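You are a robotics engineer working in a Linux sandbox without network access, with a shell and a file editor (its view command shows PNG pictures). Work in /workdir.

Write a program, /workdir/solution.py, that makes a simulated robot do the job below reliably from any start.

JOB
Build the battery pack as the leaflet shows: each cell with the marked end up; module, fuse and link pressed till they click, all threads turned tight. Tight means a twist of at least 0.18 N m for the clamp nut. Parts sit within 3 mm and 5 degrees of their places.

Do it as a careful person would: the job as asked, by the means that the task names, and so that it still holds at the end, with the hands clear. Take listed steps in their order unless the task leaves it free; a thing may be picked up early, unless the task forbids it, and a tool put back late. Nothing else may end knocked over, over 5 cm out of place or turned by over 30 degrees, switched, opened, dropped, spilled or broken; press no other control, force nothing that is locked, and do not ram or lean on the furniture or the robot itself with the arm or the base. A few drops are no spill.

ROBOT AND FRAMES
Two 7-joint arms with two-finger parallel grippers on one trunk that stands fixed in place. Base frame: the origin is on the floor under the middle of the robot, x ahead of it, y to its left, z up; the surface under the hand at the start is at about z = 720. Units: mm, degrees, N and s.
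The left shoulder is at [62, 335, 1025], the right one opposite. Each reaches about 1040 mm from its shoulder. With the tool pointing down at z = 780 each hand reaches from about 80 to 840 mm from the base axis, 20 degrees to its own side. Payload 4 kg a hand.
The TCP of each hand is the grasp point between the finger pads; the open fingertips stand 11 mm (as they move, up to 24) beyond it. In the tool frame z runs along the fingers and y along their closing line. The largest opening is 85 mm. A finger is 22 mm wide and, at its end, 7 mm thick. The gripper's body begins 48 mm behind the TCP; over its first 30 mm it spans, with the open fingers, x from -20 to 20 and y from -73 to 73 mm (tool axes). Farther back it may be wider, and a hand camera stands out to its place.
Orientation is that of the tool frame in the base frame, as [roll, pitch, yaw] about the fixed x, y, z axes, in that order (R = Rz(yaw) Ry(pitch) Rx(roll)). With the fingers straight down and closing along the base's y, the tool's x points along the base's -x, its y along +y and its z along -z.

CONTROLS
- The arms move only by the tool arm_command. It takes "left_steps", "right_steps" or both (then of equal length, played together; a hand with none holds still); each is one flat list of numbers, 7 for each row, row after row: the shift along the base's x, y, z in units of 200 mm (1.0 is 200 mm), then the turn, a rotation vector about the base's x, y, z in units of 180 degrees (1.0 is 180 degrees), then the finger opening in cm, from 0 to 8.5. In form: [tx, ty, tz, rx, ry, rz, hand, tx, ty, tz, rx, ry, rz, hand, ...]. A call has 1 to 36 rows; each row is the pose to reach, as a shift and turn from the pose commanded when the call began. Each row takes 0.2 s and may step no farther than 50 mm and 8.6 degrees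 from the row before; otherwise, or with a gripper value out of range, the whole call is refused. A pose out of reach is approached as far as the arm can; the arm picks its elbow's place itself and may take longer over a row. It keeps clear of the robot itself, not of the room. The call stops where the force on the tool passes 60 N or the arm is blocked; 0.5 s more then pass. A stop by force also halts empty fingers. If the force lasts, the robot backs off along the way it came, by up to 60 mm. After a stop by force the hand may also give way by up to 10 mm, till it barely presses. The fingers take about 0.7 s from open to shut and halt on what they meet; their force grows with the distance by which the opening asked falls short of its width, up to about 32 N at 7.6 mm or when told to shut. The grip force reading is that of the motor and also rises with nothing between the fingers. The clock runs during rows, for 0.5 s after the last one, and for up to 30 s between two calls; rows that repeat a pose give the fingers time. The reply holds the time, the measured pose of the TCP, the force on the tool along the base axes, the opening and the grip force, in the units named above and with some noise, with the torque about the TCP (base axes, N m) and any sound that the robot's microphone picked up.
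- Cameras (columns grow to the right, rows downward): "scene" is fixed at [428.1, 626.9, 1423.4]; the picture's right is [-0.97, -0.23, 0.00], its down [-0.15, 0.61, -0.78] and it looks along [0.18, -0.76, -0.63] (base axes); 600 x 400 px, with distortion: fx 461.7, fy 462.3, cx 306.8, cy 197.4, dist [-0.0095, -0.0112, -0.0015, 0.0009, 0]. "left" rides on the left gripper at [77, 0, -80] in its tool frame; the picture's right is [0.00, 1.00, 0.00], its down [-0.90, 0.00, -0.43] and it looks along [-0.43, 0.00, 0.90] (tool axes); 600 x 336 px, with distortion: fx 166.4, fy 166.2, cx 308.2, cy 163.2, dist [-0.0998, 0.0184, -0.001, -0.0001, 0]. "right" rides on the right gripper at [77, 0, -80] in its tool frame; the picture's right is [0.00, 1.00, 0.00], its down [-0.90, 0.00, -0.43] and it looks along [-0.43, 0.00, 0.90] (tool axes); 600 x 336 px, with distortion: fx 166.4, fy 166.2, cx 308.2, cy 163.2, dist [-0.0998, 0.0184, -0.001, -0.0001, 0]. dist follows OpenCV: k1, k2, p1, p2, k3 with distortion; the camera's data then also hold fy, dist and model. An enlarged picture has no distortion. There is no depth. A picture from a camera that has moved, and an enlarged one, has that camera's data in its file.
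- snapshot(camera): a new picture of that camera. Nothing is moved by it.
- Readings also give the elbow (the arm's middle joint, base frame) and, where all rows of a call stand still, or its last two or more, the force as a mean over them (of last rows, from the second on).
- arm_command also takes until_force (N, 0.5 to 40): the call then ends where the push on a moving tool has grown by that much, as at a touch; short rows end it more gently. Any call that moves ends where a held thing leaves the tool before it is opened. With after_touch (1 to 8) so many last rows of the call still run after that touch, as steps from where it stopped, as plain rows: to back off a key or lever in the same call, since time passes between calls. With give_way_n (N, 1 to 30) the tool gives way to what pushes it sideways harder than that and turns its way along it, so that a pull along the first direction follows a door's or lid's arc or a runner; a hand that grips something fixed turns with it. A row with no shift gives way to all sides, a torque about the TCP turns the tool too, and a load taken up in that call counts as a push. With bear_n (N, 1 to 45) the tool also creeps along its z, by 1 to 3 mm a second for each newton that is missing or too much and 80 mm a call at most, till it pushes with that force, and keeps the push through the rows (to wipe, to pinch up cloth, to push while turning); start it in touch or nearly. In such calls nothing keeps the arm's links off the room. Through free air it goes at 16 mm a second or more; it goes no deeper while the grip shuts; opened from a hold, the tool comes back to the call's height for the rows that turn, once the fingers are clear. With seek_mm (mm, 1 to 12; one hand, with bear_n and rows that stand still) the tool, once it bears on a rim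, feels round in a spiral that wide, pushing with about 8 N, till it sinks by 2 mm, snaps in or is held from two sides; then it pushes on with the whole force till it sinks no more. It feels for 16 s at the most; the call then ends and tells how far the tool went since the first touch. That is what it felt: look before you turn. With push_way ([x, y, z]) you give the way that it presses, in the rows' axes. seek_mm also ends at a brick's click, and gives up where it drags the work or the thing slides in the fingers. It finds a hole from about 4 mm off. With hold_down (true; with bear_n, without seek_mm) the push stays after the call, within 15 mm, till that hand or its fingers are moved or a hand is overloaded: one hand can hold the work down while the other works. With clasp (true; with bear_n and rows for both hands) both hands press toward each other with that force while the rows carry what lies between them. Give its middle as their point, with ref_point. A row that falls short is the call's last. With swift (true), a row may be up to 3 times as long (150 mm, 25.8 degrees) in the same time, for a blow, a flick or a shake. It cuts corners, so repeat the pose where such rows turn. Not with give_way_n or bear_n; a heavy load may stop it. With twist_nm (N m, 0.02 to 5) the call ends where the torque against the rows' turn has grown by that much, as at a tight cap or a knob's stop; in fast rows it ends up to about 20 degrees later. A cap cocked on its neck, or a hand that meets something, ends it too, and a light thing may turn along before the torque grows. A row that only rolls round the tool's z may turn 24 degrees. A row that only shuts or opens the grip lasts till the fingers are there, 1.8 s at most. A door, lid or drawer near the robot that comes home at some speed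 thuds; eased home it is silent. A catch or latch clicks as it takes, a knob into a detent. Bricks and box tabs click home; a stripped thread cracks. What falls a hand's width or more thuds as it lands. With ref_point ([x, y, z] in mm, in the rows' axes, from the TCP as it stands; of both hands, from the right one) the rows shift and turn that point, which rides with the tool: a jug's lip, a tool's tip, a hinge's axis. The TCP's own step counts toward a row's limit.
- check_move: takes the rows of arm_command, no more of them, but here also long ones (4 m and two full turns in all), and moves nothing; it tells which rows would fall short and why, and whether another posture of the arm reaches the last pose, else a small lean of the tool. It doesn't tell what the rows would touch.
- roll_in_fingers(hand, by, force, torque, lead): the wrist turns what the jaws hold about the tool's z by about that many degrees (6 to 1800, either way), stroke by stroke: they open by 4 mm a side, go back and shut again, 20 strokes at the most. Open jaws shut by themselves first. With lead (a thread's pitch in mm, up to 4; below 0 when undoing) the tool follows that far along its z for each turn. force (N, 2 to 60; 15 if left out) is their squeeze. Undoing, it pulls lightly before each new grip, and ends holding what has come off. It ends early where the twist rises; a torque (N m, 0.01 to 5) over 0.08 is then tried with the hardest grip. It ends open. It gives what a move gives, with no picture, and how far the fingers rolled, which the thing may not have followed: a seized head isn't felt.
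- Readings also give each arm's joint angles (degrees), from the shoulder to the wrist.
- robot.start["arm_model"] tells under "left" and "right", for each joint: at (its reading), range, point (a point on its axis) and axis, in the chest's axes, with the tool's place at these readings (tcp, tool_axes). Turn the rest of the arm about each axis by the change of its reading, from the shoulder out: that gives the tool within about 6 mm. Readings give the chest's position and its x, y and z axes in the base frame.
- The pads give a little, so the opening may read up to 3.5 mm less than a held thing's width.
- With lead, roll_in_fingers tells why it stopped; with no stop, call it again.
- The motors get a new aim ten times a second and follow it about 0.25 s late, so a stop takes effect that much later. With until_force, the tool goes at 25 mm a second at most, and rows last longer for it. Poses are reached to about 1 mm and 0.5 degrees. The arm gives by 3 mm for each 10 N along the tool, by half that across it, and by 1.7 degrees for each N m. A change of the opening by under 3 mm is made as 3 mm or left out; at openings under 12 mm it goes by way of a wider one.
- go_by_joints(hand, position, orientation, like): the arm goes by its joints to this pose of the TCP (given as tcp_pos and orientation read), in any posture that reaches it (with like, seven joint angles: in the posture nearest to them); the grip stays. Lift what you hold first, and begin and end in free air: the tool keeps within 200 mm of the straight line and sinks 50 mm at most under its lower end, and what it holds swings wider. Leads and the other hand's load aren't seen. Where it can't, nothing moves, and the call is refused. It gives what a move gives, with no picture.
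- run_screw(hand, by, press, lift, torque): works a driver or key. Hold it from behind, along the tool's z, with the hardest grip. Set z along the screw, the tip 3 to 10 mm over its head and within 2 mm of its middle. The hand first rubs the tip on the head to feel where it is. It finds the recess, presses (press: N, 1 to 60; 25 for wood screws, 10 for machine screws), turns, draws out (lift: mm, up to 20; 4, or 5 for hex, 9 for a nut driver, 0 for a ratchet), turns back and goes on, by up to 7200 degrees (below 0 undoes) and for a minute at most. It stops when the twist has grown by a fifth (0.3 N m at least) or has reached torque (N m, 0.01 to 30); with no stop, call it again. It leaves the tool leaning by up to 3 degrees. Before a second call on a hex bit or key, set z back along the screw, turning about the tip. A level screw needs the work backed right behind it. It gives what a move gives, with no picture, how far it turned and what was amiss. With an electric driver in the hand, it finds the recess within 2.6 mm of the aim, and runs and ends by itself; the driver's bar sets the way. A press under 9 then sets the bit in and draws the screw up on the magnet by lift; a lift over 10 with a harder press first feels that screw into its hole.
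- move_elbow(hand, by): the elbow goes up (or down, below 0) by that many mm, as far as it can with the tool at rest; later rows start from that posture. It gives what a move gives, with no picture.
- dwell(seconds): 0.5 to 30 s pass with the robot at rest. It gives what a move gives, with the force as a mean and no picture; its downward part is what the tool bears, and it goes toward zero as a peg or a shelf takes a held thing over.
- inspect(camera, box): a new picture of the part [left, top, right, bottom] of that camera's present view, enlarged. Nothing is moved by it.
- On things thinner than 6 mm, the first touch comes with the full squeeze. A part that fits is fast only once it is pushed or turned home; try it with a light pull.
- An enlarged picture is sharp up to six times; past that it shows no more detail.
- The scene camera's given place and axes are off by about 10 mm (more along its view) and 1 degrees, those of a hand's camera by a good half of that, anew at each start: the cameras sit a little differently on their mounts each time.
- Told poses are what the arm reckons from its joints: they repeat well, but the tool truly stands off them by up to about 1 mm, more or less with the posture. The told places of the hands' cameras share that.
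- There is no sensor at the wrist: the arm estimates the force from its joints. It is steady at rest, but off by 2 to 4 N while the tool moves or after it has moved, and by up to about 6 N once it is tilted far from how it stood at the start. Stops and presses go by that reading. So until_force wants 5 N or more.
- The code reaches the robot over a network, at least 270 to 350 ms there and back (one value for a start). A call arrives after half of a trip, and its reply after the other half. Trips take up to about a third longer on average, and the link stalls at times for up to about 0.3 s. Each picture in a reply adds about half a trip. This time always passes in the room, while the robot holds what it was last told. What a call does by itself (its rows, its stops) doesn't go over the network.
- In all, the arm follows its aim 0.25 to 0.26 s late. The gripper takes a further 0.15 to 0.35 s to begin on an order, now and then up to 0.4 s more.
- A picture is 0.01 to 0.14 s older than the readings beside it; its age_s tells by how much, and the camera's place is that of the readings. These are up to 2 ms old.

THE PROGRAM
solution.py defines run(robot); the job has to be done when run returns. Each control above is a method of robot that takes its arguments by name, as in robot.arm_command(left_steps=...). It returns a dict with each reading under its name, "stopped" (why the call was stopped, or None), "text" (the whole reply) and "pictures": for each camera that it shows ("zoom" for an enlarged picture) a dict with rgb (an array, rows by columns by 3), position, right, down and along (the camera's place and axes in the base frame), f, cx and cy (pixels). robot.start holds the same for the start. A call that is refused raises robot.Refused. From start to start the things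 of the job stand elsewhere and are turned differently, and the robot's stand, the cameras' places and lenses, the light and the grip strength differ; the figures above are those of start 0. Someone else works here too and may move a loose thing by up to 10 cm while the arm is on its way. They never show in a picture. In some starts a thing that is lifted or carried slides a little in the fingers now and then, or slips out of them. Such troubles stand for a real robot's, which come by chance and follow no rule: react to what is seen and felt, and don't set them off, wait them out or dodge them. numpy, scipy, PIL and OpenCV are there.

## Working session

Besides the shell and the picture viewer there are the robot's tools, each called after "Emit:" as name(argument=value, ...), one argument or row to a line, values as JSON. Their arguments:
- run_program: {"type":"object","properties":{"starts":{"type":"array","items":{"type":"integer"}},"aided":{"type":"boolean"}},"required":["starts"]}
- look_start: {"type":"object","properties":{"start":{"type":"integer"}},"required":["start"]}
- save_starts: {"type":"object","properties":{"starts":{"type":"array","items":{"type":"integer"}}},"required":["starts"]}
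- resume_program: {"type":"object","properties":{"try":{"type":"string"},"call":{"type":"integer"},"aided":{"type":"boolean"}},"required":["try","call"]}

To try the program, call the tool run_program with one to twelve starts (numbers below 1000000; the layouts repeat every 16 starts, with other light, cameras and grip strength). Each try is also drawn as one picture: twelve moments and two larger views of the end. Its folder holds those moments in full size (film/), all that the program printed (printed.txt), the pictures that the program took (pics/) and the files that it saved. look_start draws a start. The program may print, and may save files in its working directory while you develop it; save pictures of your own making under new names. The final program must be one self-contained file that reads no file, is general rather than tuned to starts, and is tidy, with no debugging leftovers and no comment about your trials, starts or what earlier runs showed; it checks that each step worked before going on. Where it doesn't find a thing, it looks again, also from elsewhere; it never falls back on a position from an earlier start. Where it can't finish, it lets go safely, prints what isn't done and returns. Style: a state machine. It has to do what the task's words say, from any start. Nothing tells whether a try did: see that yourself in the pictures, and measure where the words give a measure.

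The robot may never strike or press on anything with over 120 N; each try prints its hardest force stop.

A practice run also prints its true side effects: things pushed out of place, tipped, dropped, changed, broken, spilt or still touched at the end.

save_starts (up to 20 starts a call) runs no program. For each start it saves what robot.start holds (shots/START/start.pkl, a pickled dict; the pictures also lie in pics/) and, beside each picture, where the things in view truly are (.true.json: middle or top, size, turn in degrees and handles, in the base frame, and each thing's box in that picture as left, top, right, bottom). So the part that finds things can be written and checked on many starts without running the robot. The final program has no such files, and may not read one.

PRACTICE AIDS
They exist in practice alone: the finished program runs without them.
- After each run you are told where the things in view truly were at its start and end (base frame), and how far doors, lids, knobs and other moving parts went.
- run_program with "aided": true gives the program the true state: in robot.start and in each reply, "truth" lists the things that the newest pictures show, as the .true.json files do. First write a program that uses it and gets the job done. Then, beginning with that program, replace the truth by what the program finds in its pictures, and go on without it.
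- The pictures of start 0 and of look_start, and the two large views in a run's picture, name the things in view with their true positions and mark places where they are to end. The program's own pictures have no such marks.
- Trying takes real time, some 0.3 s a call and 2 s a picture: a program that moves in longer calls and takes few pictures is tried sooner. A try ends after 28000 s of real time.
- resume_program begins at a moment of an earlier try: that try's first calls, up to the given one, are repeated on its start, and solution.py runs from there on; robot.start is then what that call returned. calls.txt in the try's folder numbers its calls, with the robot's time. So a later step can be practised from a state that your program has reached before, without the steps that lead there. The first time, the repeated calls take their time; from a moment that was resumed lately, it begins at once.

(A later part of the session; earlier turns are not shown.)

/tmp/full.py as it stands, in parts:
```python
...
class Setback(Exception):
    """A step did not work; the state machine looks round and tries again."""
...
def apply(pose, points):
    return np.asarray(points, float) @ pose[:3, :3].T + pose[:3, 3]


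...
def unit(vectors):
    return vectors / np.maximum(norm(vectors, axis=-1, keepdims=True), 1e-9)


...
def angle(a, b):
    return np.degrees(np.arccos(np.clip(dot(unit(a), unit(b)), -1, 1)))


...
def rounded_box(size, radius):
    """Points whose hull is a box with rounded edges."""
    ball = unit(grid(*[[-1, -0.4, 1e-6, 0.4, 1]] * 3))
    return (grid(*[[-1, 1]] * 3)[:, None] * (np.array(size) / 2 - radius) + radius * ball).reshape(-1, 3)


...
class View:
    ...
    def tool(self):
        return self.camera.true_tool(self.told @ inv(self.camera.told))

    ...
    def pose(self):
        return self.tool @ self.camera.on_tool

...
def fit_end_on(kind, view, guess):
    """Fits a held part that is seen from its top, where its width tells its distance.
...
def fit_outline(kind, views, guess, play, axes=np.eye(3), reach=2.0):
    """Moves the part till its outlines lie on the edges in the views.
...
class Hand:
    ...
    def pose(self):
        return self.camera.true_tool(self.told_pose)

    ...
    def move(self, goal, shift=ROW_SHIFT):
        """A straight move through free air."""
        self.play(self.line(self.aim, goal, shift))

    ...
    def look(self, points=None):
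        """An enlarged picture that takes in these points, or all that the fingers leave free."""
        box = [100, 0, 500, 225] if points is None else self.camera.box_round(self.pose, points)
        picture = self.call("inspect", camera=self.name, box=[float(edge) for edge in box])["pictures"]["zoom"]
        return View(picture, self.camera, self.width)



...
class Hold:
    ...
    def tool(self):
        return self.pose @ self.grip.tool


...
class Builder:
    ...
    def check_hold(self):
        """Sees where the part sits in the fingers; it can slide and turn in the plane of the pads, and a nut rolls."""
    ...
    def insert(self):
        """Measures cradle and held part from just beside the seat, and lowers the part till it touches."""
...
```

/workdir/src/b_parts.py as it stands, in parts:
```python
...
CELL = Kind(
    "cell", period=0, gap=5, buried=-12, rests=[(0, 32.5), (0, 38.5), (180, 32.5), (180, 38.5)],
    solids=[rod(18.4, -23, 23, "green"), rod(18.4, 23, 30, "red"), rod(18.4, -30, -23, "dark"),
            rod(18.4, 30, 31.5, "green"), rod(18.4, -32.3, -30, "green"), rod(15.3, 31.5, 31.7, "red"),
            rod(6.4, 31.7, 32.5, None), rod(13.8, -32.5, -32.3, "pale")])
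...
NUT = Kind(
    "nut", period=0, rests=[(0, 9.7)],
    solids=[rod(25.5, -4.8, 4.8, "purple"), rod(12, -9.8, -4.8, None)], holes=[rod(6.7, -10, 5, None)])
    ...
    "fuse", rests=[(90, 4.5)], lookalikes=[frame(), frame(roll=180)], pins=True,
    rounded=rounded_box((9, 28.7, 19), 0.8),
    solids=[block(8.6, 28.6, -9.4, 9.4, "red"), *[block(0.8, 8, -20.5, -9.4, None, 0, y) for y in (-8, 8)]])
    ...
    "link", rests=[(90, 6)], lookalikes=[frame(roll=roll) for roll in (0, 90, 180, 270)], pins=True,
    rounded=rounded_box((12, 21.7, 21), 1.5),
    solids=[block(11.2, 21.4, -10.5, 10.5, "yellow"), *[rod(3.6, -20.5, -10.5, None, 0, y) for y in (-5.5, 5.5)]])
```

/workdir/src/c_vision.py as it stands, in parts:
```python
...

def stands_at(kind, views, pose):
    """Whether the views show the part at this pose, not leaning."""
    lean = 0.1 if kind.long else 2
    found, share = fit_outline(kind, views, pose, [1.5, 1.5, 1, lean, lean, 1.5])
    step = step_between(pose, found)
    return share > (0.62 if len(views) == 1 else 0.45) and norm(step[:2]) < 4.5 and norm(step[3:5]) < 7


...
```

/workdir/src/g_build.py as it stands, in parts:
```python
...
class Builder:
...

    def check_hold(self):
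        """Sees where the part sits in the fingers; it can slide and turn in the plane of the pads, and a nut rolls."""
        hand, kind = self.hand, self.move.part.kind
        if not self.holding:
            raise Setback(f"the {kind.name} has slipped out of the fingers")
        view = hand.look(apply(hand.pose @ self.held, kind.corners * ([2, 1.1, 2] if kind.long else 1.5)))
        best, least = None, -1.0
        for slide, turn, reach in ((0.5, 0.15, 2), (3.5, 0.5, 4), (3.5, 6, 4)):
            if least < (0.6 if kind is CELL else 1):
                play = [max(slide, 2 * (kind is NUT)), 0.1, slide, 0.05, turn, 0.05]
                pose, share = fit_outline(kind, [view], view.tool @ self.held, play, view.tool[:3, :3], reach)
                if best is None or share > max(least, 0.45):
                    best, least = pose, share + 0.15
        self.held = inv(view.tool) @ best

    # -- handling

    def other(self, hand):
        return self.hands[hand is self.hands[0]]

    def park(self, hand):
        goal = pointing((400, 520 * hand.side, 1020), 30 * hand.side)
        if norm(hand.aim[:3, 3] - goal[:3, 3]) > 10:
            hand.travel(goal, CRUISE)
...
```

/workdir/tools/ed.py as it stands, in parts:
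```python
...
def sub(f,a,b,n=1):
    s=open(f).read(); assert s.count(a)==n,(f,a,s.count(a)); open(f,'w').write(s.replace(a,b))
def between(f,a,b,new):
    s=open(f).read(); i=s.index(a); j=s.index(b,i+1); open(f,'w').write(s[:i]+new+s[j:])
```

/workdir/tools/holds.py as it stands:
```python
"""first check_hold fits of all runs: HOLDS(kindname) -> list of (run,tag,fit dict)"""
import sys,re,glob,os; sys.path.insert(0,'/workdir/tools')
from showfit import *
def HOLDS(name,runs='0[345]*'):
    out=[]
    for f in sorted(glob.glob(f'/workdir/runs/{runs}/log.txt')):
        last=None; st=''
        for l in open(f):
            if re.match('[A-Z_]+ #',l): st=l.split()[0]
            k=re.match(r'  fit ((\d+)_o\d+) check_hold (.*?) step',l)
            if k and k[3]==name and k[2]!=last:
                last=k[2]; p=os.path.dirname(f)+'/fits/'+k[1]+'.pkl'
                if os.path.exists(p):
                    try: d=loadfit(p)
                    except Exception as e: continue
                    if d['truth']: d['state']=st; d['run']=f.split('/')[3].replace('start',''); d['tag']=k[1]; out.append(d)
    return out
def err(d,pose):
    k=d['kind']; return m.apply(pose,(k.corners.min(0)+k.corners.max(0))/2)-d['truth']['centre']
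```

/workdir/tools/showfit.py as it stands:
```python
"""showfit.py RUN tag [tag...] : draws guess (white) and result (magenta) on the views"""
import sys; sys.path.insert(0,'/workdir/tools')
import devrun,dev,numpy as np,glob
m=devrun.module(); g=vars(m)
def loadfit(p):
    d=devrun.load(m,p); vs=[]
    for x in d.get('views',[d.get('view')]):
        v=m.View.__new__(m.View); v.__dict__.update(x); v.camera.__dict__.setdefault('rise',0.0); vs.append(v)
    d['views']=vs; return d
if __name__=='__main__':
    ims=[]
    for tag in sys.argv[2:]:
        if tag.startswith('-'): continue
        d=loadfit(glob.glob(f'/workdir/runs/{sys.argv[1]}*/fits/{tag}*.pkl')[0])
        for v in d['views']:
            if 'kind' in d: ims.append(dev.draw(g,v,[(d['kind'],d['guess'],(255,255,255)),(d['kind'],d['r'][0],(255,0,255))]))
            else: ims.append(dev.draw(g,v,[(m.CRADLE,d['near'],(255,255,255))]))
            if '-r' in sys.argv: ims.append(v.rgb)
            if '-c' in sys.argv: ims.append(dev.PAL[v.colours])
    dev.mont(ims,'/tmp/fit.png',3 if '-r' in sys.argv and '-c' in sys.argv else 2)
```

```bash
cd /workdir; cat src/e_plan.py src/f_world.py
```

```text
# ---------------------------------------------------------------- where the parts go and how they can be held

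PUSH_FITS = (MODULE, FUSE, LINK)


@dataclass(eq=False)
class Seat:
    name: str
    kind: Kind
    pose: np.ndarray        # in the cradle's frame
    rim: float              # the part first meets the pack this far above its seat
    mouth: float            # and has found its way in below this height
    side: int = 0           # of the hand that has to fill it, if it matters
    filled: bool = False
    fast: bool = False      # whether its part has been pressed home or turned tight
    run_down: float = 0.0   # how far its nut has been screwed on
    felt_home: int = 0      # how often a press found it at its depth but brought no click

    @property
    def done(self):
        return self.filled and (self.fast or self.kind in (CELL, CLAMP, STRIP))


def leaflet():
    """The seats in the leaflet's order; those of the nuts are where their threads begin."""
    cells = [Seat(f"cell {8 - slot} ({'plus' if slot % 2 else 'minus'} up)", CELL,
                  frame(ROW_X, SLOT_Y[slot], 32.3, pitch=0 if slot % 2 else 180), 24, 18)
             for slot in (7, 5, 3, 1, 6, 4, 2, 0)]
    return cells + [Seat("clamp", CLAMP, frame(ROW_X, 0, 68.2), 13.3, 3),
                    Seat("contact strip", STRIP, frame(ROW_X, 0, 70.3), 10.3, 3),
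                    Seat("right nut", NUT, frame(ROW_X, POSTS[0], 85.7), 3.2, 2.3, side=-1),
                    Seat("left nut", NUT, frame(ROW_X, POSTS[1], 85.7), 3.2, 2.3, side=1),
                    Seat("guard module", MODULE, frame(-25, 60, 9.5), 7.2, 6.1),
                    Seat("fuse", FUSE, frame(-25, -12, 22), 11.2, 8),
                    Seat("link", LINK, frame(-25, -75, 22.2), 10, 6)]


@dataclass(eq=False)
class Grip:
    tool: np.ndarray        # in the part's frame
    width: float
    cost: float
    lean: float


def grips(width, lowest, depth, yaws, leans, cost=0.0, side=np.eye(4)):
    """Grips from above whose pads reach down to the lowest point and overlap the part by the depth."""
    pad = grid(spaced(-11, 11, 1), [0], tip_length(width) - spaced(0, 37, 1))
    found = []
    for yaw, lean in itertools.product(yaws, leans):
        points = apply(pointing((0, 0, 0), yaw, lean), pad)
        floor = points[:, 2].min()
        middle = points[points[:, 2] < floor + depth].mean(axis=0)
        tool = pointing(np.subtract(lowest, [middle[0], middle[1], floor]), yaw, lean)
        found.append(Grip(side @ tool, width, cost + (lean / 60) ** 2, lean))
    return found


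SPOT = Kind("spot to press on", [], period=0)
LEANS = (0, -15, 15, -30, 30, -45, 45)
LYING = frame(pitch=-90)
GRIPS = {
    CELL: [grip for end in (frame(), frame(pitch=180)) for grip in (
        grips(18.4, (0, 0, 8.5), 24, [0], LEANS, side=end) + grips(18.4, (0, 0, 16.5), 16, [0], LEANS, 0.8, end)
        + grips(18.4, (19, 0, -6.5), 16, [0, 180], (0, -25, 25), 2, end @ LYING))]
    + [grip for y in (0, -6, 6)
       for grip in grips(65, (0, y, -6.5), 16, [90, 270], (0, -20, 20), 3 + abs(y) / 12, LYING)],
    CLAMP: [grip for y in (0, -25, 25, -50, 50, -75, 75)
            for grip in grips(26.5, (0, y, -10.5), 10.5, [90], LEANS, (y / 55) ** 2)],
    STRIP: grips(15, (0, 0, 2), 10, [0], LEANS) + grips(20, (0, 0, 2), 10, [90], LEANS, 0.3),
    NUT: grips(25, (0, 0, -6), 11, [0], LEANS),
    MODULE: [grip for x in (0, -4, 4, -8, 8) for grip in grips(24, (x, -6, 2.5), 6.5, [0, 180], LEANS, (x / 4.5) ** 2)]
    + grips(17, (0, -6, 2.5), 6.5, [90, 270], LEANS, 0.3) + grips(46, (0, 0, -6.5), 6.5, [0, 180], LEANS, 3),
    FUSE: grips(29, (1.5, 0, -2.6), 7, [0, 180], (0, -20, 20, -35, 35, -45, 45, -55, 55, -62, 62), side=LYING),
    LINK: grips(22, (1.5, 0, -4), 10, [0, 180], (0, -20, 20, -35, 35, -45, 45, -55, 55, -62, 62), side=LYING),
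    CRADLE: grips(36, (-25, -12, 2.5), 10, [0], (0, 15, 30, 45)),
    SPOT: grips(0, (0, 0, 0), 1, [0], (0, -15, 15, -30, 30)),
}

TOO_COSTLY = 7.0
PICK_STROKE, RELEASE_STROKE = 9.0, 6.0
HOVER = 60.0
SIGHT = np.array([-0.6, 0.0, 0.8])      # from a hand's camera to what it holds, in the tool frame


@dataclass
class Hold:
    """A hand holding a part that stands at a pose."""
    hand: Hand
    grip: Grip
    pose: np.ndarray
    cost: float

    @property
    def tool(self):
        return self.pose @ self.grip.tool


@dataclass
class Move:
    """A part's way from where it lies to a seat, or else to a free spot on the mat."""
    part: Part
    pick: Hold
    place: Hold
    cost: float
    seat: Seat = None
    within: np.ndarray = None   # the part's pose in that seat, in the cradle's frame
    meeting: tuple = None       # the holds of the giving and the taking hand in a handover
    dragged: bool = False       # whether shut fingertips draw the part over the mat
    retreat: bool = False       # whether it only empties the hand after a setback


def cheapest(options):
    return min((option for option in options if option), key=lambda option: option.cost, default=None)


class Planner:
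    """Chooses hands and grips for one kind of part among the given obstacles."""

    def __init__(self, hands, kind, obstacles):
        self.hands, self.kind, self.obstacles = hands, kind, obstacles

    def crowding(self, tool, width, stroke):
        """A penalty for the little room that the gripper has here and on its way down."""
        boxes = gripper_boxes(width + stroke, stroke)
        corners = apply(tool, box_corners(boxes))
        if corners[:, 2].min() < TABLE + 1:
            return np.inf
        low, high = corners.min(axis=0) - 6, corners.max(axis=0) + 6
        near = self.obstacles[np.all((self.obstacles > low) & (self.obstacles < high), axis=1)]
        near, room = apply(inv(tool), near), 6.0
        for lift in (0, 12, 28, 55):
            points = near - lift * tool[2, :3]
            points = points[np.all(np.abs(points - (25, 0, -140)) < (85, 82, 175), axis=1)]
            room = min(room, box_distance(boxes, points))
            if room < 0.8:
                return np.inf
        return excess(-room, -6, 3.3)

    def hold(self, hand, grip, poses, stroke, lift=HOVER):
        """The easiest of these poses at which the hand can have the part in this grip, or None."""
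        tools = poses @ grip.tool
        upward = tools.copy()
        upward[:, 2, 3] += lift
        costs = (np.maximum(hand.strain(tools), hand.strain(upward)) + hand.misgivings(tools)
                 + excess(angle(tools[:, :3, 2], -UP), 58, 4) + (tools[:, 2, 1] / 0.45) ** 2)
        best = Hold(hand, grip, None, TOO_COSTLY)
        for which in np.argsort(costs):
            if costs[which] < best.cost - 0.05:
                cost = costs[which] + self.crowding(tools[which], grip.width, stroke)
                best = min(best, Hold(hand, grip, poses[which], cost), key=lambda hold: hold.cost)
        return best if best.pose is not None else None

    def holds(self, pose, stroke, like=None, lift=HOVER):
        """The ways to hold the part at a pose, the easiest first; like limits them to some hands and grips."""
        every = itertools.product(self.hands, GRIPS[self.kind])
        pairs = every if like is None else [(hold.hand, hold.grip) for hold in like]
        found = [self.hold(hand, grip, pose @ self.kind.spins, stroke, lift) for hand, grip in pairs]
        return sorted(filter(None, found), key=lambda hold: hold.cost + hold.grip.cost)

    def places(self, pose, side, like=None):
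        """The ways to hold the part in its seat; a nut has to be turned by the upright tool of its side.

        A slide along the camera's line of sight does not show, so over a socket that line had best be upright.
        """
        if self.kind is NUT:
            holds = self.holds(pose, PICK_STROKE, like, lift=14)
            return [hold for hold in holds if hold.grip.lean == 0 and hold.hand.side == side]
        holds = self.holds(pose, RELEASE_STROKE, like)
        for hold in holds if self.kind in PUSH_FITS else []:
            hold.cost += 1.2 * norm(hold.tool[:2, :3] @ SIGHT) ** 4
        return sorted(holds, key=lambda hold: hold.cost + hold.grip.cost)

    @staticmethod
    def direct(part, picks, places):
        return cheapest(Move(part, pick, place, pick.cost + place.cost + pick.grip.cost)
                        for pick in picks for place in places if pick.hand is place.hand and pick.grip is place.grip)

    def handed_over(self, part, picks, places):
        """One hand picks a cell up and the other takes it by the free end."""
        pairs = [Move(part, pick, place, 3 + pick.cost + pick.grip.cost + place.cost + place.grip.cost)
                 for pick in picks for place in places
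                 if pick.hand is not place.hand and pick.grip.tool[2, 3] * place.grip.tool[2, 3] < -1]
        for move in sorted(pairs, key=lambda move: move.cost)[:12]:
            move.meeting = meet(move.pick, move.place)
            if move.meeting:
                return move
        return None

    def free_poses(self, bench, pitch, height, most=10):
        """Poses on the mat with room all round, within easy reach."""
        poses = [frame(*spot, TABLE + height, pitch=pitch, yaw=yaw)
                 for spot in bench.area(15, -25, -70, -25, -25) for yaw in ((0, -25, 25) if self.kind.long else [0])]
        spine = grid([0], spaced(-112, 112, 8) if self.kind.long else [0], [0])
        tree = cKDTree(np.vstack([self.obstacles, bench.covered])[:, :2])
        room = np.array([tree.query(apply(pose, spine)[:, :2])[0].min() for pose in poses])
        inside = [np.all(np.abs(apply(inv(bench.pose) @ pose, spine)[:, :2]) < bench.half - 10) for pose in poses]
        merit = np.minimum(room, 55) - 0.05 * np.array([norm(pose[:2, 3] - (560, 0)) for pose in poses])
        chosen = []
        for which in np.argsort(-merit):
            apart = all(norm(poses[which][:2, 3] - other[:2, 3]) > 50 for other in chosen)
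            if inside[which] and room[which] > 24 and apart:
                chosen.append(poses[which])
        yaws = [0] if self.kind.long or not (self.kind.period or pitch % 180) else range(0, 360, 30)
        return [stepped(pose, [0, 0, 0, 0, 0, yaw]) for pose in chosen[:most] for yaw in yaws]

    def staged(self, part, picks, stages, places=None):
        """Puts the part down at that stage from which it gets to its seat most easily."""
        moves = []
        for stage in stages:
            onward = self.direct(part, self.holds(stage, PICK_STROKE, places[:6]), places) if places else None
            move = (onward or not places) and self.direct(part, picks, self.holds(stage, PICK_STROKE, picks[:6]))
            if move:
                move.cost += 2 + (onward.cost if onward else 0)
                moves.append(move)
        return cheapest(moves)


def meet(pick, place):
    """Where in the air two hands can both hold a cell, or None."""
    giver_above = np.sign(pick.grip.tool[2, 3]) * pick.hand.side
    found = []
    for x, tilt, yaw in itertools.product((540, 580), (-30, -15, 0, 15, 30), (-20, 0, 20)):
        poses = frame(x, 0, 930, roll=tilt - 90 * giver_above, yaw=yaw) @ CELL.spins
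        pair = []
        for hold in (pick, place):
            tools = poses @ hold.grip.tool
            lowest = (tools @ np.c_[box_corners(gripper_boxes(30)), np.ones(128)].T)[:, 2].min(axis=1)
            costs = hold.hand.strain(tools) + excess(-lowest, -860, 10) + excess(tools[:, 2, 2], -0.3, 0.4)
            pair.append(Hold(hold.hand, hold.grip, poses[np.argmin(costs)], costs.min()))
        found.append(pair)
    boxes, skin = gripper_boxes(20 + PICK_STROKE, PICK_STROKE), gripper_points(20 + PICK_STROKE)
    for giver, taker in sorted(found, key=lambda pair: pair[0].cost + pair[1].cost):
        if giver.cost + taker.cost < 3 and box_distance(boxes, apply(inv(giver.tool) @ taker.tool, skin)) > 6:
            return giver, taker
    return None


# ---------------------------------------------------------------- what is known, and what to move next

SURE = 0.85     # a part found with this score is no ghost


class World:
    def __init__(self, hands):
        self.hands, self.seats, self.loose = hands, leaflet(), []
        self.bench = self.cradle = None
        self.ghosts = []        # parts that were not there on a closer look

    def pose_of(self, seat):
        return shifted(self.cradle.pose @ seat.pose, -UP * seat.run_down)

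    def nut_of(self, hand):
        return next(seat for seat in self.seats if seat.side == hand.side)

    def built(self):
        return [self.cradle] + [Part(seat.kind, self.pose_of(seat)) for seat in self.seats if seat.filled]

    def obstacles(self, *without):
        parts = [part for part in self.built() + self.loose if part not in without]
        return np.vstack([self.bench.boards, self.bench.wood] + [part.points for part in parts])

    def take_stock(self, views, thorough):
        """Finds the fixed things and as many loose parts of each kind as there are empty seats.

        A thorough search also covers the table round the mat and all the ways in which a fallen part may lie.
        """
        self.bench, self.loose, found = Bench(views, self.cradle), [], {}
        wanted = Counter(seat.kind for seat in self.seats if not seat.filled)
        for kind, count in wanted.items():
            rests = [(height, kind.turns(pitch)) for pitch, height in kind.rests]
            area = self.bench.search_area(kind, thorough)
            found[kind] = self.ranked(find_loose(kind, views, area, rests, self.built(), count + 4))
        sure = [part for kind in wanted for score, part in found[kind][:wanted[kind]] if score > SURE]
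        for kind, count in wanted.items():
            if thorough and sum(part.kind is kind for part in sure) < count:
                area = self.bench.search_area(kind, thorough)
                fallen = find_loose(kind, views, area, kind.falls, self.built() + sure, count + 3)
                found[kind] = self.ranked(found[kind] + fallen)
            self.loose += [part for _, part in found[kind][:count]]
        self.bench.make_room(self.loose)

    def ranked(self, found):
        """Scores and parts that lie well apart, the likeliest first; a part is less likely where a ghost was."""
        found, kept = [(score - 0.4 * self.doubts(part), part) for score, part in found], []
        for score, part in sorted(found, key=lambda pair: -pair[0]):
            if all(norm(part.pose[:3, 3] - other.pose[:3, 3]) > 17 for _, other in kept):
                kept.append((score, part))
        return kept

    def doubts(self, part):
        return sum(ghost.kind is part.kind and norm(ghost.pose[:2, 3] - part.pose[:2, 3]) < 12 for ghost in self.ghosts)

    def lying_on(self, part):
        """The loose parts that would be lifted with this one."""
        def over(other):
            points = apply(inv(part.pose), other.points)
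            return sum(np.sum(solid.depth(points - drop * part.pose[2, :3]) > 1.5) for drop in range(4, 30, 4)
                       for solid in part.kind.solids[:2])

        return [other for other in self.loose
                if other is not part and other.pose[2, 3] > part.pose[2, 3] - 3 and over(other) > 3]

    def prying(self, strip, clamp):
        """How to free a strip that lies nearly square on the clamp, where its studs can be caught; or None.

        Squeezed edge to edge at their narrow end, the two open like scissors; squeezed at the wide end after that,
        they lever the last stud out. Returns the holds that squeeze and that keep the strip from springing off,
        and how far that end has to give.
        """
        (slope, across), (cosine, along), (_, rise) = (inv(clamp.pose) @ strip.pose)[:3, [1, 3]]
        slope /= cosine
        if not (5 < abs(across) < 20 and abs(along) < 30 and abs(slope) < 0.14 and 0 < rise < 7):
            return None
        opened = abs(slope) > 0.056
        end = np.sign(slope * across) * (1 if opened else -1)
        y = end * (CLAMP.size[1] / 2 + min(end * along, 0) + (-10 if opened else 3))
        offset = across + slope * (y - along)
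        spot = clamp.pose @ frame(offset / 2, y, 0, yaw=90 - 90 * end - np.degrees(slope) / 2)
        middle = max(strip.pose @ STRIP.spins, key=lambda pose: pose[:3, 1] @ spot[:3, 1])
        squeezer, holder = self.hands[::1 if spot[1, 1] > 0 else -1]
        planner = Planner(self.hands, STRIP, self.obstacles(strip, clamp))
        squeeze = planner.hold(squeezer, grips(26.5 + abs(offset), (0, 0, 3), 11, [-90], [15])[0],
                               frame(*spot[:2, 3], TABLE, yaw=heading(spot))[None], 2 * PICK_STROKE)
        hold = planner.hold(holder, grips(20, (0, 0, 2), 10, [90], [15])[0], middle[None], PICK_STROKE)
        return squeeze and hold and (squeeze, hold, 4.5 if opened else 2.5)

    def spin_for(self, move, held):
        """The pose in its seat to which the part is brought most easily as it sits in the fingers, or None."""
        hold = replace(move.place, grip=replace(move.place.grip, tool=inv(held)))
        planner = Planner(self.hands, move.part.kind, self.obstacles(move.part))
        holds = planner.places(self.cradle.pose @ move.within, hold.hand.side, [hold])
        return inv(self.cradle.pose) @ holds[0].pose if holds else None

    def move_aside(self, part, keep_free=NO_POINTS, picks=None):
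        """A move that takes a part to a free spot, clear of the given points; or None."""
        planner = Planner(self.hands, part.kind, self.obstacles(part))
        picks = picks or planner.holds(part.pose, PICK_STROKE)
        spots = Planner(self.hands, part.kind, np.vstack([planner.obstacles, keep_free]))
        stages = (spots.free_poses(self.bench, *rest) for rest in part.kind.stages(part.pose))
        moves = (planner.staged(part, picks, poses) for poses in stages)
        return next(filter(None, moves), None)

    def next_move(self, seat):
        """The move that fills the seat or, if there is none, one that leads to it."""
        goal, kind = self.pose_of(seat), seat.kind
        parts = [part for part in self.lying_on(Part(kind, goal)) or self.loose if part.kind is kind]
        places = Planner(self.hands, kind, self.obstacles(*parts[:len(parts) == 1])).places(goal, seat.side)
        if not parts or not places:
            return self.clearing_move(Part(kind, goal))
        free = [part for part in parts if not self.lying_on(part)]
        planners = {part: Planner(self.hands, kind, self.obstacles(part)) for part in free}
        picks = {part: planners[part].holds(part.pose, PICK_STROKE) for part in free}
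        free = sorted((part for part in free if picks[part]), key=lambda part: picks[part][0].cost)
        move = cheapest(Planner.direct(part, picks[part], places) for part in free)
        if kind is CELL and not move and all(part.pose[:3, 2] @ goal[:3, 2] < 0.5 for part in free):
            move = cheapest(planners[part].handed_over(part, picks[part], places) for part in free)
        if move:
            move.seat, move.within = seat, inv(self.cradle.pose) @ move.place.pose
        if not move or move.cost > 6 and not move.meeting:
            for part in [part for part in free if part.pose[:3, 2] @ goal[:3, 2] > -0.5][:1]:
                stages = planners[part].free_poses(self.bench, *kind.stages(goal)[0])
                move = cheapest([move, planners[part].staged(part, picks[part], stages, places)])
        moves = itertools.chain((self.move_aside(part, part.points) for part in free),
                                map(self.clearing_move, parts), map(self.drag_move, parts))
        return move or next(filter(None, moves), None)

    def post_strain(self, cradle):
        """How hard it is for upright hands to reach both posts of a cradle at this pose."""
        return max(hand.strain(cradle @ shifted(self.nut_of(hand).pose, UP * 14) @ NUT.spins @ GRIPS[NUT][0].tool).min()
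                   for hand in self.hands)

    def posts_too_far(self):
        return self.post_strain(self.cradle.pose) > 1

    def cradle_move(self):
        """A move that brings both posts under an upright hand, or clears its way; None if they are."""
        def gap(points, pose):
            return box_distance(np.array([[(-43, -120, -PLATE), (47, 120, 200)]]), apply(inv(pose), points))

        if not self.posts_too_far():
            return None
        now, strain = self.cradle.pose, self.post_strain
        options, least = [], min(8, gap(self.bench.wood, now) - 0.5)
        for shift in grid(spaced(-110, 0, 10), spaced(-60, 60, 10), [0]):
            way = [shifted(now, shift * share) for share in (0.3, 0.6, 1)]
            if strain(way[-1]) < strain(now) - 0.3 and min(gap(self.bench.wood, pose) for pose in way) > least:
                blockers = [part for part in self.loose if min(gap(part.points, pose) for pose in way) < 8
                            or gap(part.points, way[-1]) < min(32, gap(part.points, now))]
                options.append((2 * strain(way[-1]) + norm(shift) / 50 + 0.7 * len(blockers), way, blockers))
        fixed = set()
        for _, way, blockers in sorted(options, key=lambda option: option[0]):
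            if fixed.intersection(blockers):
                continue
            if blockers:
                move = self.move_aside(blockers[0], np.vstack([apply(pose, CRADLE.points) for pose in way]))
                fixed.add(blockers[0])
            else:
                around = np.vstack([self.obstacles(self.cradle), apply(now, CRADLE.solids[-3].corners)])
                planner = Planner(self.hands, CRADLE, around)
                move = planner.direct(self.cradle, planner.holds(now, PICK_STROKE),
                                      Planner(self.hands, CRADLE, self.bench.wood).holds(way[-1], PICK_STROKE))
            if move:
                return move
        return None

    def fingertip_hold(self, hands, spot):
        """How one of these hands can set its shut fingertips on this point."""
        obstacles = self.obstacles()
        holds = Planner(hands, SPOT, obstacles[obstacles[:, 2] > spot[2] + 2]).holds(frame(*spot), 0)
        if not holds:
            raise Setback("no way was found to press there")
        return holds[0]

    def clearing_move(self, part):
        """A move that takes away what lies on or next to this part, or None."""
        tree = cKDTree(part.points[:, :2])
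        gaps = {other: tree.query(other.points[:, :2])[0].min() for other in self.loose if other is not part}
        others = self.lying_on(part) or sorted((other for other in gaps if gaps[other] < 35), key=gaps.get)
        moves = (self.move_aside(other, np.vstack([part.points, other.points])) for other in others)
        return next(filter(None, moves), None)

    def drag_move(self, part):
        """A move that draws a part, under the shut fingertips, toward more room and easier reach; or None."""
        obstacles, top = self.obstacles(part), part.top
        tree = cKDTree(obstacles[obstacles[:, 2] > part.points[:, 2].min() + 2, :2])

        def merit(shift):
            first, last = (tree.query((part.points + share * shift)[:, :2])[0].min() for share in (0.3, 1))
            return 3 * min(first, 4) + min(last, 30) - 0.3 * norm((top + shift)[:2] - self.bench.pose[:2, 3] + (40, 0))

        shift = max((frame(yaw=yaw)[:3, 0] * 35 for yaw in range(0, 360, 15)), key=merit)
        planner = Planner(self.hands, SPOT, obstacles[obstacles[:, 2] > top[2] - 2])
        move = planner.direct(part, planner.holds(frame(*top), 0), planner.holds(frame(*top + shift), 0))
        return move and replace(move, dragged=True)
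```

```bash
cd /workdir; cat tools/pf.py | head -50; python3 tools/pf.py '054_*' fuse | cut -c1-200; python3 tools/pf.py '054_*' link | cut -c1-200; cat /tmp/s6.py
```

```text
"""pf.py 'RUNGLOB' kind : one line per push-fit insertion"""
import sys,re,glob
for f in sorted(glob.glob(f'/workdir/runs/{sys.argv[1]}/log.txt')):
    cur=None; out=None
    for l in list(open(f))+['INSERT']:
        k=re.match(r'FETCH #\d+ t\d+ (.*?)>(.*?) \[.*\] (\S+) (\S+)$',l.strip())
        if k: cur=(k[2],k[4].split(':')[0])
        if l.startswith(('INSERT','RELEASE','RECOVER')) and out: print(' '.join(out)); out=None
        if l.startswith('INSERT #') and cur and cur[0]==sys.argv[2]: out=[f.split('/')[3].replace('start',''),l.split()[1],cur[1]]
        if out is None: continue
        S=re.search(r'S\[(.*?)\]',l); s=S and '[%s]'%re.sub(' +',' ',S[1].strip())
        e=re.search(r'check_hold.*err \[(.*?)\]',l)
        if e and not any(o.startswith('T') for o in out): out=[o for o in out if not o.startswith('err')]+['err'+str([round(float(x),1) for x in e[1].split()]).replace(',','')]
        if 'until_force' in l and 'changed by' in l and s: out.append('T'+s)
        if 'seek_mm' in l and s: out.append('SEEK'+s)
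        if 'snap' in l or 'click' in l: out.append('snap'+(s or ''))
054_544 #655 l+45/175 err[3.5 0.4 -8.7] T[0.4 -0.3 2.4]
054_544 #875 l+45/175 err[3.2 0.3 -8.9]
054_544 #1087 l+45/175 err[2.9 0.2 -7.3] T[0.7 -0.4 2.9]
054_546 #676 r+45/179 err[-0.6 -0.1 0.7] T[0.4 0.8 12.9] SEEK[1.2 0. 6.8] snap[-0. 0.3 1.2]
054_548 #673 r+45/177 err[-0.9 0.7 -0.0] T[0.5 0.5 12.5] snap[0.7 0.1 1.4]
054_549 #674 l+45/178 err[0.7 -1.4 -3.2] T[0.5 -0.5 11.6] SEEK[1.5 2.5 5.5]
054_551 #551 r+45/176 err[0.0 0.2 -0.7] T[0.1 0.8 12.4] SEEK[0.7 -1.2 6.3]
054_555 #662 l+45/177 err[1.4 -1.5 -1.8] T[-0.1 -0.7 9.] SEEK[-0.4 2.8 2.9]
054_556 #568 r-45/0 err[4.2 0.5 -0.8] T[0.6 -0.2 11.4] SEEK[-4.5 0.1 -0.4]
054_556 #589 r-45/0 err[5.5 0.4 -0.2]
054_557 #577 r+45/-179 err[-0.8 -0.3 -0.4] T[0.6 -0. 12.4]
054_559 #562 r-45/-1 err[0.2 0.8 0.8] T[0.3 0.5 8.]
054_746 #802 r+45/175 err[-0.7 0.3 -0.5] T[1.1 0.6 7.] snap[0.7 0.4 1.]
054_762 #725 r+45/179 err[-1.8 0.4 1.6] T[0.1 0.2 13.9]
054_546 #721 l+45/179 err[1.7 -1.3 -1.6] T[0.8 -0.7 9.8] SEEK[2.5 2.1 1.8]
054_546 #742 l+45/179 err[1.6 -1.4 -1.6] T[-0.5 -0.1 7.9] SEEK[5.6 3.9 2.6]
054_546 #861 l-55/-1 err[-0.1 -0.7 -0.5]
054_548 #806 l+45/177 err[0.6 -1.3 -1.7] T[0.8 -0.7 7.2] SEEK[0.1 3.7 -0.7]
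054_548 #827 l+45/177 err[-0.1 -1.1 -2.0] T[0.6 0.1 7.3] SEEK[0.6 3.1 -0.7]
054_548 #946 l-55/-3 err[-0.1 -0.3 -0.4]
054_549 #902 l+45/178 err[0.4 -1.5 -3.3] T[0.5 -0.1 5.3]
054_551 #616 l+45/177 err[3.3 -0.0 -1.8]
054_551 #721 l+45/177 err[3.5 0.2 -1.2] T[0.5 -0.6 10.7] SEEK[3.6 -0.1 2.9] snap[0.3 -0.8 2.]
054_555 #724 l+45/178 err[0.5 -1.3 -0.2] T[0.7 -0.3 7.9] SEEK[-0.7 3.5 0.2]
054_555 #745 l+45/178 err[1.0 -1.7 -1.1] T[0.4 -0.8 7.9] SEEK[-0.2 3.3 0.1] snap[-0.2 0.4 -1.3]
054_557 #618 r+45/-179 err[-0.3 0.1 -1.3]
054_559 #618 l+45/178 err[1.1 0.9 -1.4] T[0.4 -0.1 7.4] SEEK[1.6 -1.8 0.1] snap[-0.3 -0.6 -1.8]
054_746 #933 l+45/176 err[-0.6 -0.0 -0.8] snap[0.4 0.7 -0.2]
054_762 #785 r+45/179 err[-1.1 0.7 -0.3] T[0.4 0.4 9.3] snap[0.2 -0.1 0.7]
import sys; sys.path.insert(0,'/workdir/tools')
from holds import *
from numpy.linalg import norm
def along(d,pose):
    v=d['views'][0]; s=m.unit(pose[:3,3]-v.pose[:3,3]); e=err(d,pose); c=np.cross(s,v.tool[:3,1]); return np.array([e@s,e@c])
rng=np.random.default_rng(1)
for n in['fuse','link']:
    H=[d for d in HOLDS(n,'0[345]*') if m.angle(d['guess'][:3,3]-d['views'][0].pose[:3,3],-d['guess'][:3,2])<35]
    R=[];Q=[]
    for d in H:
        v=d['views'][0]; p,s=m.fit_end_on(d['kind'],v,d['guess']); R.append([s,*along(d,p),m.angle(p[:3,2],d['guess'][:3,2]),*along(d,d['r'][0])])
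        for k in range(3):
            a=rng.uniform(0,6.3); off=v.tool[:3,:3]@(np.array([np.cos(a),0,np.sin(a)])*[3,6,9][k]); p2,s2=m.fit_end_on(d['kind'],v,m.shifted(p,off)); st=m.step_between(p,p2); Q.append([k,s2,norm(st[:2]),abs(st[2])])
    R=np.array(R);Q=np.array(Q); print(n,len(R),'score',np.percentile(R[:,0],[0,10,50]).round(2),'med',np.median(R[:,1:3],0).round(1),'sd',R[:,1:3].std(0).round(1),'turn',np.percentile(R[:,3],[50,90,100]).round(1),'old',R[:,4:].std(0).round(1),[(d['run'],d['tag'],r[:3].round(1).tolist()) for d,r in zip(H,R) if np.abs(r[1])>2.6])
    for k in range(3):
        q=Q[Q[:,0]==k]; bad=(q[:,2]>1.2)|(q[:,3]>2.5); print('  off',[3,6,9][k],'bad',bad.sum(),'their scores',np.sort(q[bad,1]).round(2))
```

```bash
cd /workdir; cat > /tmp/s7.py <<'EOF'
import sys; sys.path.insert(0,'/workdir/tools')
from holds import *
from numpy.linalg import norm
def along(d,pose):
    v=d['views'][0]; s=m.unit(pose[:3,3]-v.pose[:3,3]); e=err(d,pose); c=np.cross(s,v.tool[:3,1]); return np.array([e@s,e@c])
n=sys.argv[1]
dims={'fuse':[((9,28.7,19),0.8),((9,29,19),0.8),((9,29,19),1.2),((9,29,19),1.6),((9,28.5,19),0.8),((8.6,28.7,19),0.8),((9.4,28.7,19),1.2)],'link':[((12,21.7,21),1.5),((12,21.5,21),1.5),((11.8,21.5,21),1.5),((12,22,21),2.2)]}[n]
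H=[d for d in HOLDS(n,'0[345]*') if m.angle(d['guess'][:3,3]-d['views'][0].pose[:3,3],-d['guess'][:3,2])<35]
for size,r in dims:
    R=[]
    for d in H:
        d['kind'].rounded=m.rounded_box(size,r)
        v=d['views'][0]; p,s=m.fit_end_on(d['kind'],v,d['guess']); R.append([s,*along(d,p)])
    R=np.array(R); print(n,size,r,len(R),'score',np.percentile(R[:,0],[0,10,50]).round(3),'along pct',np.percentile(R[:,1],[0,10,50,90,100]).round(1),'across',np.percentile(R[:,2],[0,10,50,90,100]).round(1),flush=True)
EOF
(timeout 500 python3 /tmp/s7.py fuse > /tmp/s7f.txt 2>&1 &); timeout 500 python3 /tmp/s7.py link; sleep 45; cat /tmp/s7f.txt
```

```text
link (12, 21.7, 21) 1.5 23 score [0.7  0.71 0.76] along pct [0.7 0.8 1.3 2.2 3.5] across [-1.8 -1.1  0.3  1.1  1.3]
link (12, 21.5, 21) 1.5 23 score [0.69 0.7  0.76] along pct [-0.2 -0.   0.6  1.4  3. ] across [-1.7 -1.1  0.3  1.   1.4]
link (11.8, 21.5, 21) 1.5 23 score [0.71 0.71 0.77] along pct [-0.8 -0.4 -0.   0.9  2.1] across [-1.7 -1.1  0.4  1.1  1.3]
link (12, 22, 21) 2.2 23 score [0.73 0.75 0.79] along pct [-0.6 -0.5 -0.1  1.1  3.3] across [-1.8 -1.2  0.3  1.1  1.4]
fuse (9, 28.7, 19) 0.8 51 score [0.63 0.7  0.73] along pct [-1.4 -0.3  0.5  4.6  5.6] across [-3.9 -2.7  0.1  0.9  1.5]
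fuse (9, 29, 19) 0.8 51 score [0.62 0.7  0.73] along pct [-0.4  0.5  1.4  2.9  6.4] across [-3.9 -2.6  0.1  0.9  1.5]
fuse (9, 29, 19) 1.2 51 score [0.61 0.71 0.74] along pct [-1.7 -0.5  0.1  3.6  5.6] across [-3.9 -2.6  0.   0.9  1.5]
fuse (9, 29, 19) 1.6 51 score [0.57 0.71 0.74] along pct [-1.7 -1.5 -0.9  3.4  9.4] across [-4.3 -2.6  0.3  1.1  5.3]
fuse (9, 28.5, 19) 0.8 51 score [0.56 0.69 0.73] along pct [-1.9 -1.  -0.2  4.3  8.1] across [-4.  -2.7  0.   1.1  5.3]
fuse (8.6, 28.7, 19) 0.8 51 score [0.56 0.71 0.74] along pct [-1.9 -1.3 -0.4  2.8  9.9] across [-4.4 -2.3  0.1  1.2  5.4]
fuse (9.4, 28.7, 19) 1.2 51 score [0.56 0.69 0.72] along pct [-1.1 -0.7  0.   5.   8.1] across [-4.  -2.8  0.2  1.   5.2]
```

```bash
cd /workdir; cat > /tmp/e1.py <<'EOF'
from ed import *
sub(B,"rounded_box((9, 28.7, 19), 0.8)","rounded_box((9, 29, 19), 1.2)")
sub(B,"rounded_box((12, 21.7, 21), 1.5)","rounded_box((12, 22, 21), 2.2)")
between(G,"    def check_hold(self):","    # -- handling",'''    def check_hold(self):
        """Sees where the part sits in the fingers; it can slide and turn in the plane of the pads, and a nut rolls.

        Tells whether that could be made out well enough to go on.
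        """
        hand, kind = self.hand, self.move.part.kind
        if not self.holding:
            raise Setback(f"the {kind.name} has slipped out of the fingers")
        view = hand.look(apply(hand.pose @ self.held, kind.corners * ([2, 1.1, 2] if kind.long else 1.5)))
        guess = view.tool @ self.held
        if kind.pins and angle(view.pose[:3, 3] - guess[:3, 3], guess[:3, 2]) < 35:
            pose, sharpness = fit_end_on(kind, view, guess)
            clear = sharpness > 0.6 and norm((pose - guess)[:3, 3]) < 7
        else:
            pose, clear = fit_held(kind, view, guess)
        self.held = inv(view.tool) @ pose
        return clear

''')
sub(V,'''def stands_at(kind, views, pose):''','''def fit_held(kind, view, guess):
    """Fits a part in the fingers, allowing for a slide only where that fits clearly better.

    Returns the pose, and whether it is beyond doubt; one view tells too little about a part that has slid far.
    """
    def fit(slide, turn, reach):
        play = [max(slide, 2 * (kind is NUT)), 0.1, slide, 0.05, turn, 0.05]
        return fit_outline(kind, [view], guess, play, view.tool[:3, :3], reach)

    best, unmoved = fit(0.5, 0.15, 2)
    least = unmoved + 0.15
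    for turn in (0.5, 6):
        if least < (0.6 if kind is CELL or kind.pins else 1):
            pose, share = fit(3.5, turn, 4)
            if share > max(least, 0.45):
                best, least = pose, share + 0.15
    return best, unmoved > 0.35 or kind in (CELL, NUT)


def stands_at(kind, views, pose):''')
EOF
PYTHONPATH=tools python3 /tmp/e1.py; cat tools/ed.py; cat tools/holds.py; grep -n "fit_outline\|fit_part" tools/devrun.py
```

```text
E='/workdir/src/e_plan.py'; G='/workdir/src/g_build.py'; D='/workdir/src/d_hand.py'; V='/workdir/src/c_vision.py'; C='/workdir/src/c_view.py'
A='/workdir/src/a_base.py'; B='/workdir/src/b_parts.py'; Z='/workdir/src/c_zbench.py'; W='/workdir/src/f_world.py'
def sub(f,a,b,n=1):
    s=open(f).read(); assert s.count(a)==n,(f,a,s.count(a)); open(f,'w').write(s.replace(a,b))
def between(f,a,b,new):
    s=open(f).read(); i=s.index(a); j=s.index(b,i+1); open(f,'w').write(s[:i]+new+s[j:])
"""first check_hold fits of all runs: HOLDS(kindname) -> list of (run,tag,fit dict)"""
import sys,re,glob,os; sys.path.insert(0,'/workdir/tools')
from showfit import *
def HOLDS(name,runs='0[345]*'):
    out=[]
    for f in sorted(glob.glob(f'/workdir/runs/{runs}/log.txt')):
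        last=None; st=''
        for l in open(f):
            if re.match('[A-Z_]+ #',l): st=l.split()[0]
            k=re.match(r'  fit ((\d+)_o\d+) check_hold (.*?) step',l)
            if k and k[3]==name and k[2]!=last:
                last=k[2]; p=os.path.dirname(f)+'/fits/'+k[1]+'.pkl'
                if os.path.exists(p):
                    try: d=loadfit(p)
                    except Exception as e: continue
                    if d['truth']: d['state']=st; d['run']=f.split('/')[3].replace('start',''); d['tag']=k[1]; out.append(d)
    return out
def err(d,pose):
    k=d['kind']; return m.apply(pose,(k.corners.min(0)+k.corners.max(0))/2)-d['truth']['centre']
89:            if len(views)<=3 and not(fn=='fit_outline' and sys._getframe(1).f_code.co_name=='fit_part'):
91:                ax=a[0] if a and fn=='fit_outline' else np.eye(3); st=m.step_between(guess,r[0]); st=np.r_[st[:3]@ax,st[3:]@ax]
99:    wrapfit('fit_outline'); wrapfit('fit_part')
```

```bash
cd /workdir; sed -n 60,125p tools/devrun.py; cat > /tmp/s8.py <<'EOF'
import sys; sys.path.insert(0,'/workdir/tools')
from holds import *
for n in ['clamp','contact strip','guard module','fuse','link']:
    H=[d for d in HOLDS(n,'05*')]
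    if n in('fuse','link'): H=[d for d in H if m.angle(d['guess'][:3,3]-d['views'][0].pose[:3,3],-d['guess'][:3,2])>=35]
    R=sorted((round(d['r'][1],2),d['run'],d['state'][:3],round(float(np.linalg.norm(err(d,d['r'][0]))),1)) for d in H)
    print(n,len(R),R[:12])
EOF
python3 /tmp/s8.py
```

```text
            if 'label_height' in h_.__dict__:
                h_.camera.rise=732-h_.__dict__.pop('label_height'); h_.aim[2,3]+=h_.camera.rise; h_.calibrated=True
        for o_,n_ in [(b,fresh),(b.world,fresh.world)]+list(zip(b.hands,fresh.hands)):
            for k_,v_ in n_.__dict__.items(): o_.__dict__.setdefault(k_,v_)
        w_=b.world.bench; w_.wood=w_.wood[m.cKDTree(b.world.cradle.points[:,:2]).query(w_.wood[:,:2])[0]>4]
    else: b,name=m.Builder(px),'unfold'
    m.LOG,m.PX=log,px
    def truth(*names):
        px.n+=1; T=robot.snapshot(camera='scene').get('truth') or []
        log('    TRUTH',[(t['name'].split()[-1],t['centre'],t['yaw'],t['tilt']) for t in T if t['name'].split()[-1] in names])
    m.TRUTH=truth
    if opt.get('patch'): exec(open('/workdir/tools/'+opt['patch']).read(),m.__dict__)
    def note(h,rep):
        hand=b.hands[h=='right']; pose=hand.camera.true_tool(m.frame(*rep[h+'_tcp_pos'],*rep[h+'_orientation'])); mv=b.move
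        f=sys._getframe(); out=''; st=None
        while f:
            if f.f_code.co_name=='follow' and 'part' in f.f_locals: out+='e%s'%np.array2string(m.step_between(f.f_locals['part'][-1],pose)[:3],precision=1)
            if f.f_code.co_name in('insert','work_in','press','press_home','release') and 'hand' in f.f_locals: st=f
            f=f.f_back
        if st and st.f_code.co_name=='press_home' and 'hold' in st.f_locals: out+=' over %.1f'%(pose[2,3]-st.f_locals['hold'].tool[2,3])
        elif st and mv.seat and hand is b.hand and b.held is not None:
            d=m.step_between(mv.within,m.inv(b.world.cradle.pose)@pose@b.held)
            if d[2]<40: out+=' S%s%.1fdeg,y%.1f'%(np.array2string(d[:3],precision=1),np.linalg.norm(d[3:5]),d[5])
        return out
    px.note=note
    def wrapfit(fn):
        f=getattr(m,fn)
        def g(kind,views,guess,play,*a,**k):
            r=f(kind,views,guess,play,*a,**k)
            if len(views)<=3 and not(fn=='fit_outline' and sys._getframe(1).f_code.co_name=='fit_part'):
                g.n+=1; tag='%d_%s%d'%(px.n,fn[4],g.n); who=sys._getframe(1).f_code.co_name
                ax=a[0] if a and fn=='fit_outline' else np.eye(3); st=m.step_between(guess,r[0]); st=np.r_[st[:3]@ax,st[3:]@ax]
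                c=m.apply(r[0],(kind.corners.min(0)+kind.corners.max(0))/2); tr=[t for t in px.truth or [] if t['name'].endswith(kind.name.split()[-1])]
                t=min(tr,key=lambda t:np.linalg.norm(t['centre']-c)) if tr else None
                log('  fit',tag,who,kind.name,'step',st,np.array(r[1:]),'err %s tilt %.1f/%s'%(c-t['centre'],m.angle(r[0][:3,2],m.UP),t['tilt']) if t else '')
                for v in views: v.__dict__.pop('colours',None) if False else None
                dump(m,dict(kind=kind,views=[{k_:x for k_,x in v.__dict__.items() if k_!='colours'} for v in views],guess=guess,play=play,a=a,k=k,r=r,truth=t,who=who),'fits/%s.pkl'%tag)
            return r
        g.n=0; setattr(m,fn,g)
    wrapfit('fit_outline'); wrapfit('fit_part')
    sl=m.sight_label
    def sight(view,near):
        r=sl(view,near); log('  label',None if r is None else (len(r[1]),m.step_between(near,r[0])[[0,1,2,5]]))
        if r is None or len(r[1])<7: dump(m,dict(view={k_:x for k_,x in view.__dict__.items() if k_!='colours'},near=near),'fits/%d_label.pkl'%px.n)
        return r
    m.sight_label=sight
    def desc(h): return '%s%+d/%d:%.1f'%(h.hand.name[0],h.grip.lean,(m.swing_and_twist(h.tool)[1]+180)%360-180,h.cost)
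    def hook(state):
        nm=state.__name__; mv=b.move
        log('%s #%d t%.0f'%(nm.upper(),px.n,px.t),*(['%s>%s'%(mv.part.kind.name,mv.seat.name if mv.seat else mv.place.pose[:2,3]),mv.part.pose[:3,3],desc(mv.pick),desc(mv.place)] if nm in('fetch','draw_cradle') else []))
        if nm in('choose','insert','hand_over','carry','peel','recover','tighten','press','press_home','screw_on') and not os.path.exists('ck/%d.pkl'%px.n): dump(m,(b,nm),'ck/%d.pkl'%px.n,px)
        if b.setbacks>opt.get('setbacks',6) or px.t>opt.get('until',3900): return False
        if nm=='choose' and sum(s.filled for s in b.world.seats)>=opt.get('stop',99): return False
        return True
    def pr(*a):
        log('PRINT',*a); print(*a); e=sys.exc_info()[1]
        if isinstance(e,(ValueError,IndexError)): log(traceback.format_exc()); b.setbacks=99
        if e: log('  truth',[(t['name'].split()[-1],[int(c) for c in t['centre']],t['tilt']) for t in px.truth or []])
    m.print=pr
    states=[n for n in vars(m.Builder) if n in m.STATES] if hasattr(m,'STATES') else opt['states']
    for n in states:
        def mk(f):
            def w(self):
                if sys._getframe(1).f_code.co_name=='run' and not hook(f): return None
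                return f(self)
            w.__name__=f.__name__; return w
clamp 23 [(np.float64(0.68), '051_491', 'INS', 0.8), (np.float64(0.7), '051_484', 'INS', 1.1), (np.float64(0.7), '051_488', 'INS', 0.5), (np.float64(0.7), '054_549', 'INS', 1.0), (np.float64(0.71), '054_556', 'INS', 5.1), (np.float64(0.72), '054_553', 'INS', 1.1), (np.float64(0.73), '054_548', 'INS', 1.9), (np.float64(0.74), '054_762', 'INS', 0.8), (np.float64(0.76), '054_546', 'INS', 3.2), (np.float64(0.76), '054_546', 'SET', 1.7), (np.float64(0.77), '054_551', 'INS', 0.9), (np.float64(0.81), '054_746', 'INS', 1.4)]
contact strip 32 [(np.float64(0.07), '054_553', 'INS', 8.4), (np.float64(0.15), '054_553', 'INS', 9.3), (np.float64(0.17), '051_482', 'INS', 2.2), (np.float64(0.42), '054_746', 'SET', 2.6), (np.float64(0.49), '051_481', 'SET', 0.4), (np.float64(0.54), '054_556', 'INS', 3.8), (np.float64(0.57), '051_480', 'INS', 1.4), (np.float64(0.62), '051_484', 'SET', 0.9), (np.float64(0.63), '051_489', 'INS', 2.1), (np.float64(0.63), '054_549', 'SET', 2.7), (np.float64(0.64), '054_559', 'SET', 2.8), (np.float64(0.67), '051_485', 'SET', 1.7)]
guard module 29 [(np.float64(0.72), '051_481', 'INS', 0.8), (np.float64(0.86), '051_492', 'INS', 0.7), (np.float64(0.94), '051_484', 'INS', 0.7), (np.float64(0.94), '051_484', 'INS', 1.1), (np.float64(0.94), '054_544', 'INS', 0.2), (np.float64(0.94), '054_559', 'INS', 0.2), (np.float64(0.94), '054_746', 'INS', 0.8), (np.float64(0.95), '051_482', 'INS', 1.0), (np.float64(0.95), '051_488', 'SET', 1.2), (np.float64(0.95), '054_762', 'INS', 0.6), (np.float64(0.96), '054_548', 'INS', 1.7), (np.float64(0.96), '054_557', 'INS', 1.2)]
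fuse 20 [(0.0, '054_556', 'INS', 4.7), (np.float64(0.26), '054_544', 'SET', 1.9), (np.float64(0.46), '051_488', 'INS', 2.0), (np.float64(0.73), '054_544', 'SET', 3.7), (np.float64(0.73), '054_549', 'SET', 0.7), (np.float64(0.76), '054_556', 'INS', 5.2), (np.float64(0.83), '054_559', 'PRE', 0.2), (np.float64(0.87), '054_544', 'SET', 1.1), (np.float64(0.91), '054_555', 'SET', 0.5), (np.float64(0.92), '054_556', 'PRE', 5.5), (np.float64(0.92), '054_556', 'PRE', 6.1), (np.float64(0.94), '051_489', 'SET', 0.9)]
link 19 [(np.float64(0.68), '051_481', 'PRE', 1.0), (np.float64(0.82), '054_546', 'PRE', 1.0), (np.float64(0.83), '054_548', 'PRE', 0.6), (np.float64(0.84), '054_548', 'INS', 0.8), (np.float64(0.87), '054_559', 'SET', 0.6), (np.float64(0.9), '051_480', 'SET', 0.6), (np.float64(0.9), '051_492', 'SET', 1.8), (np.float64(0.9), '054_549', 'SET', 0.2), (np.float64(0.9), '054_551', 'SET', 1.3), (np.float64(0.92), '054_546', 'INS', 1.6), (np.float64(0.93), '054_548', 'SET', 0.5), (np.float64(0.93), '054_555', 'SET', 0.8)]
```

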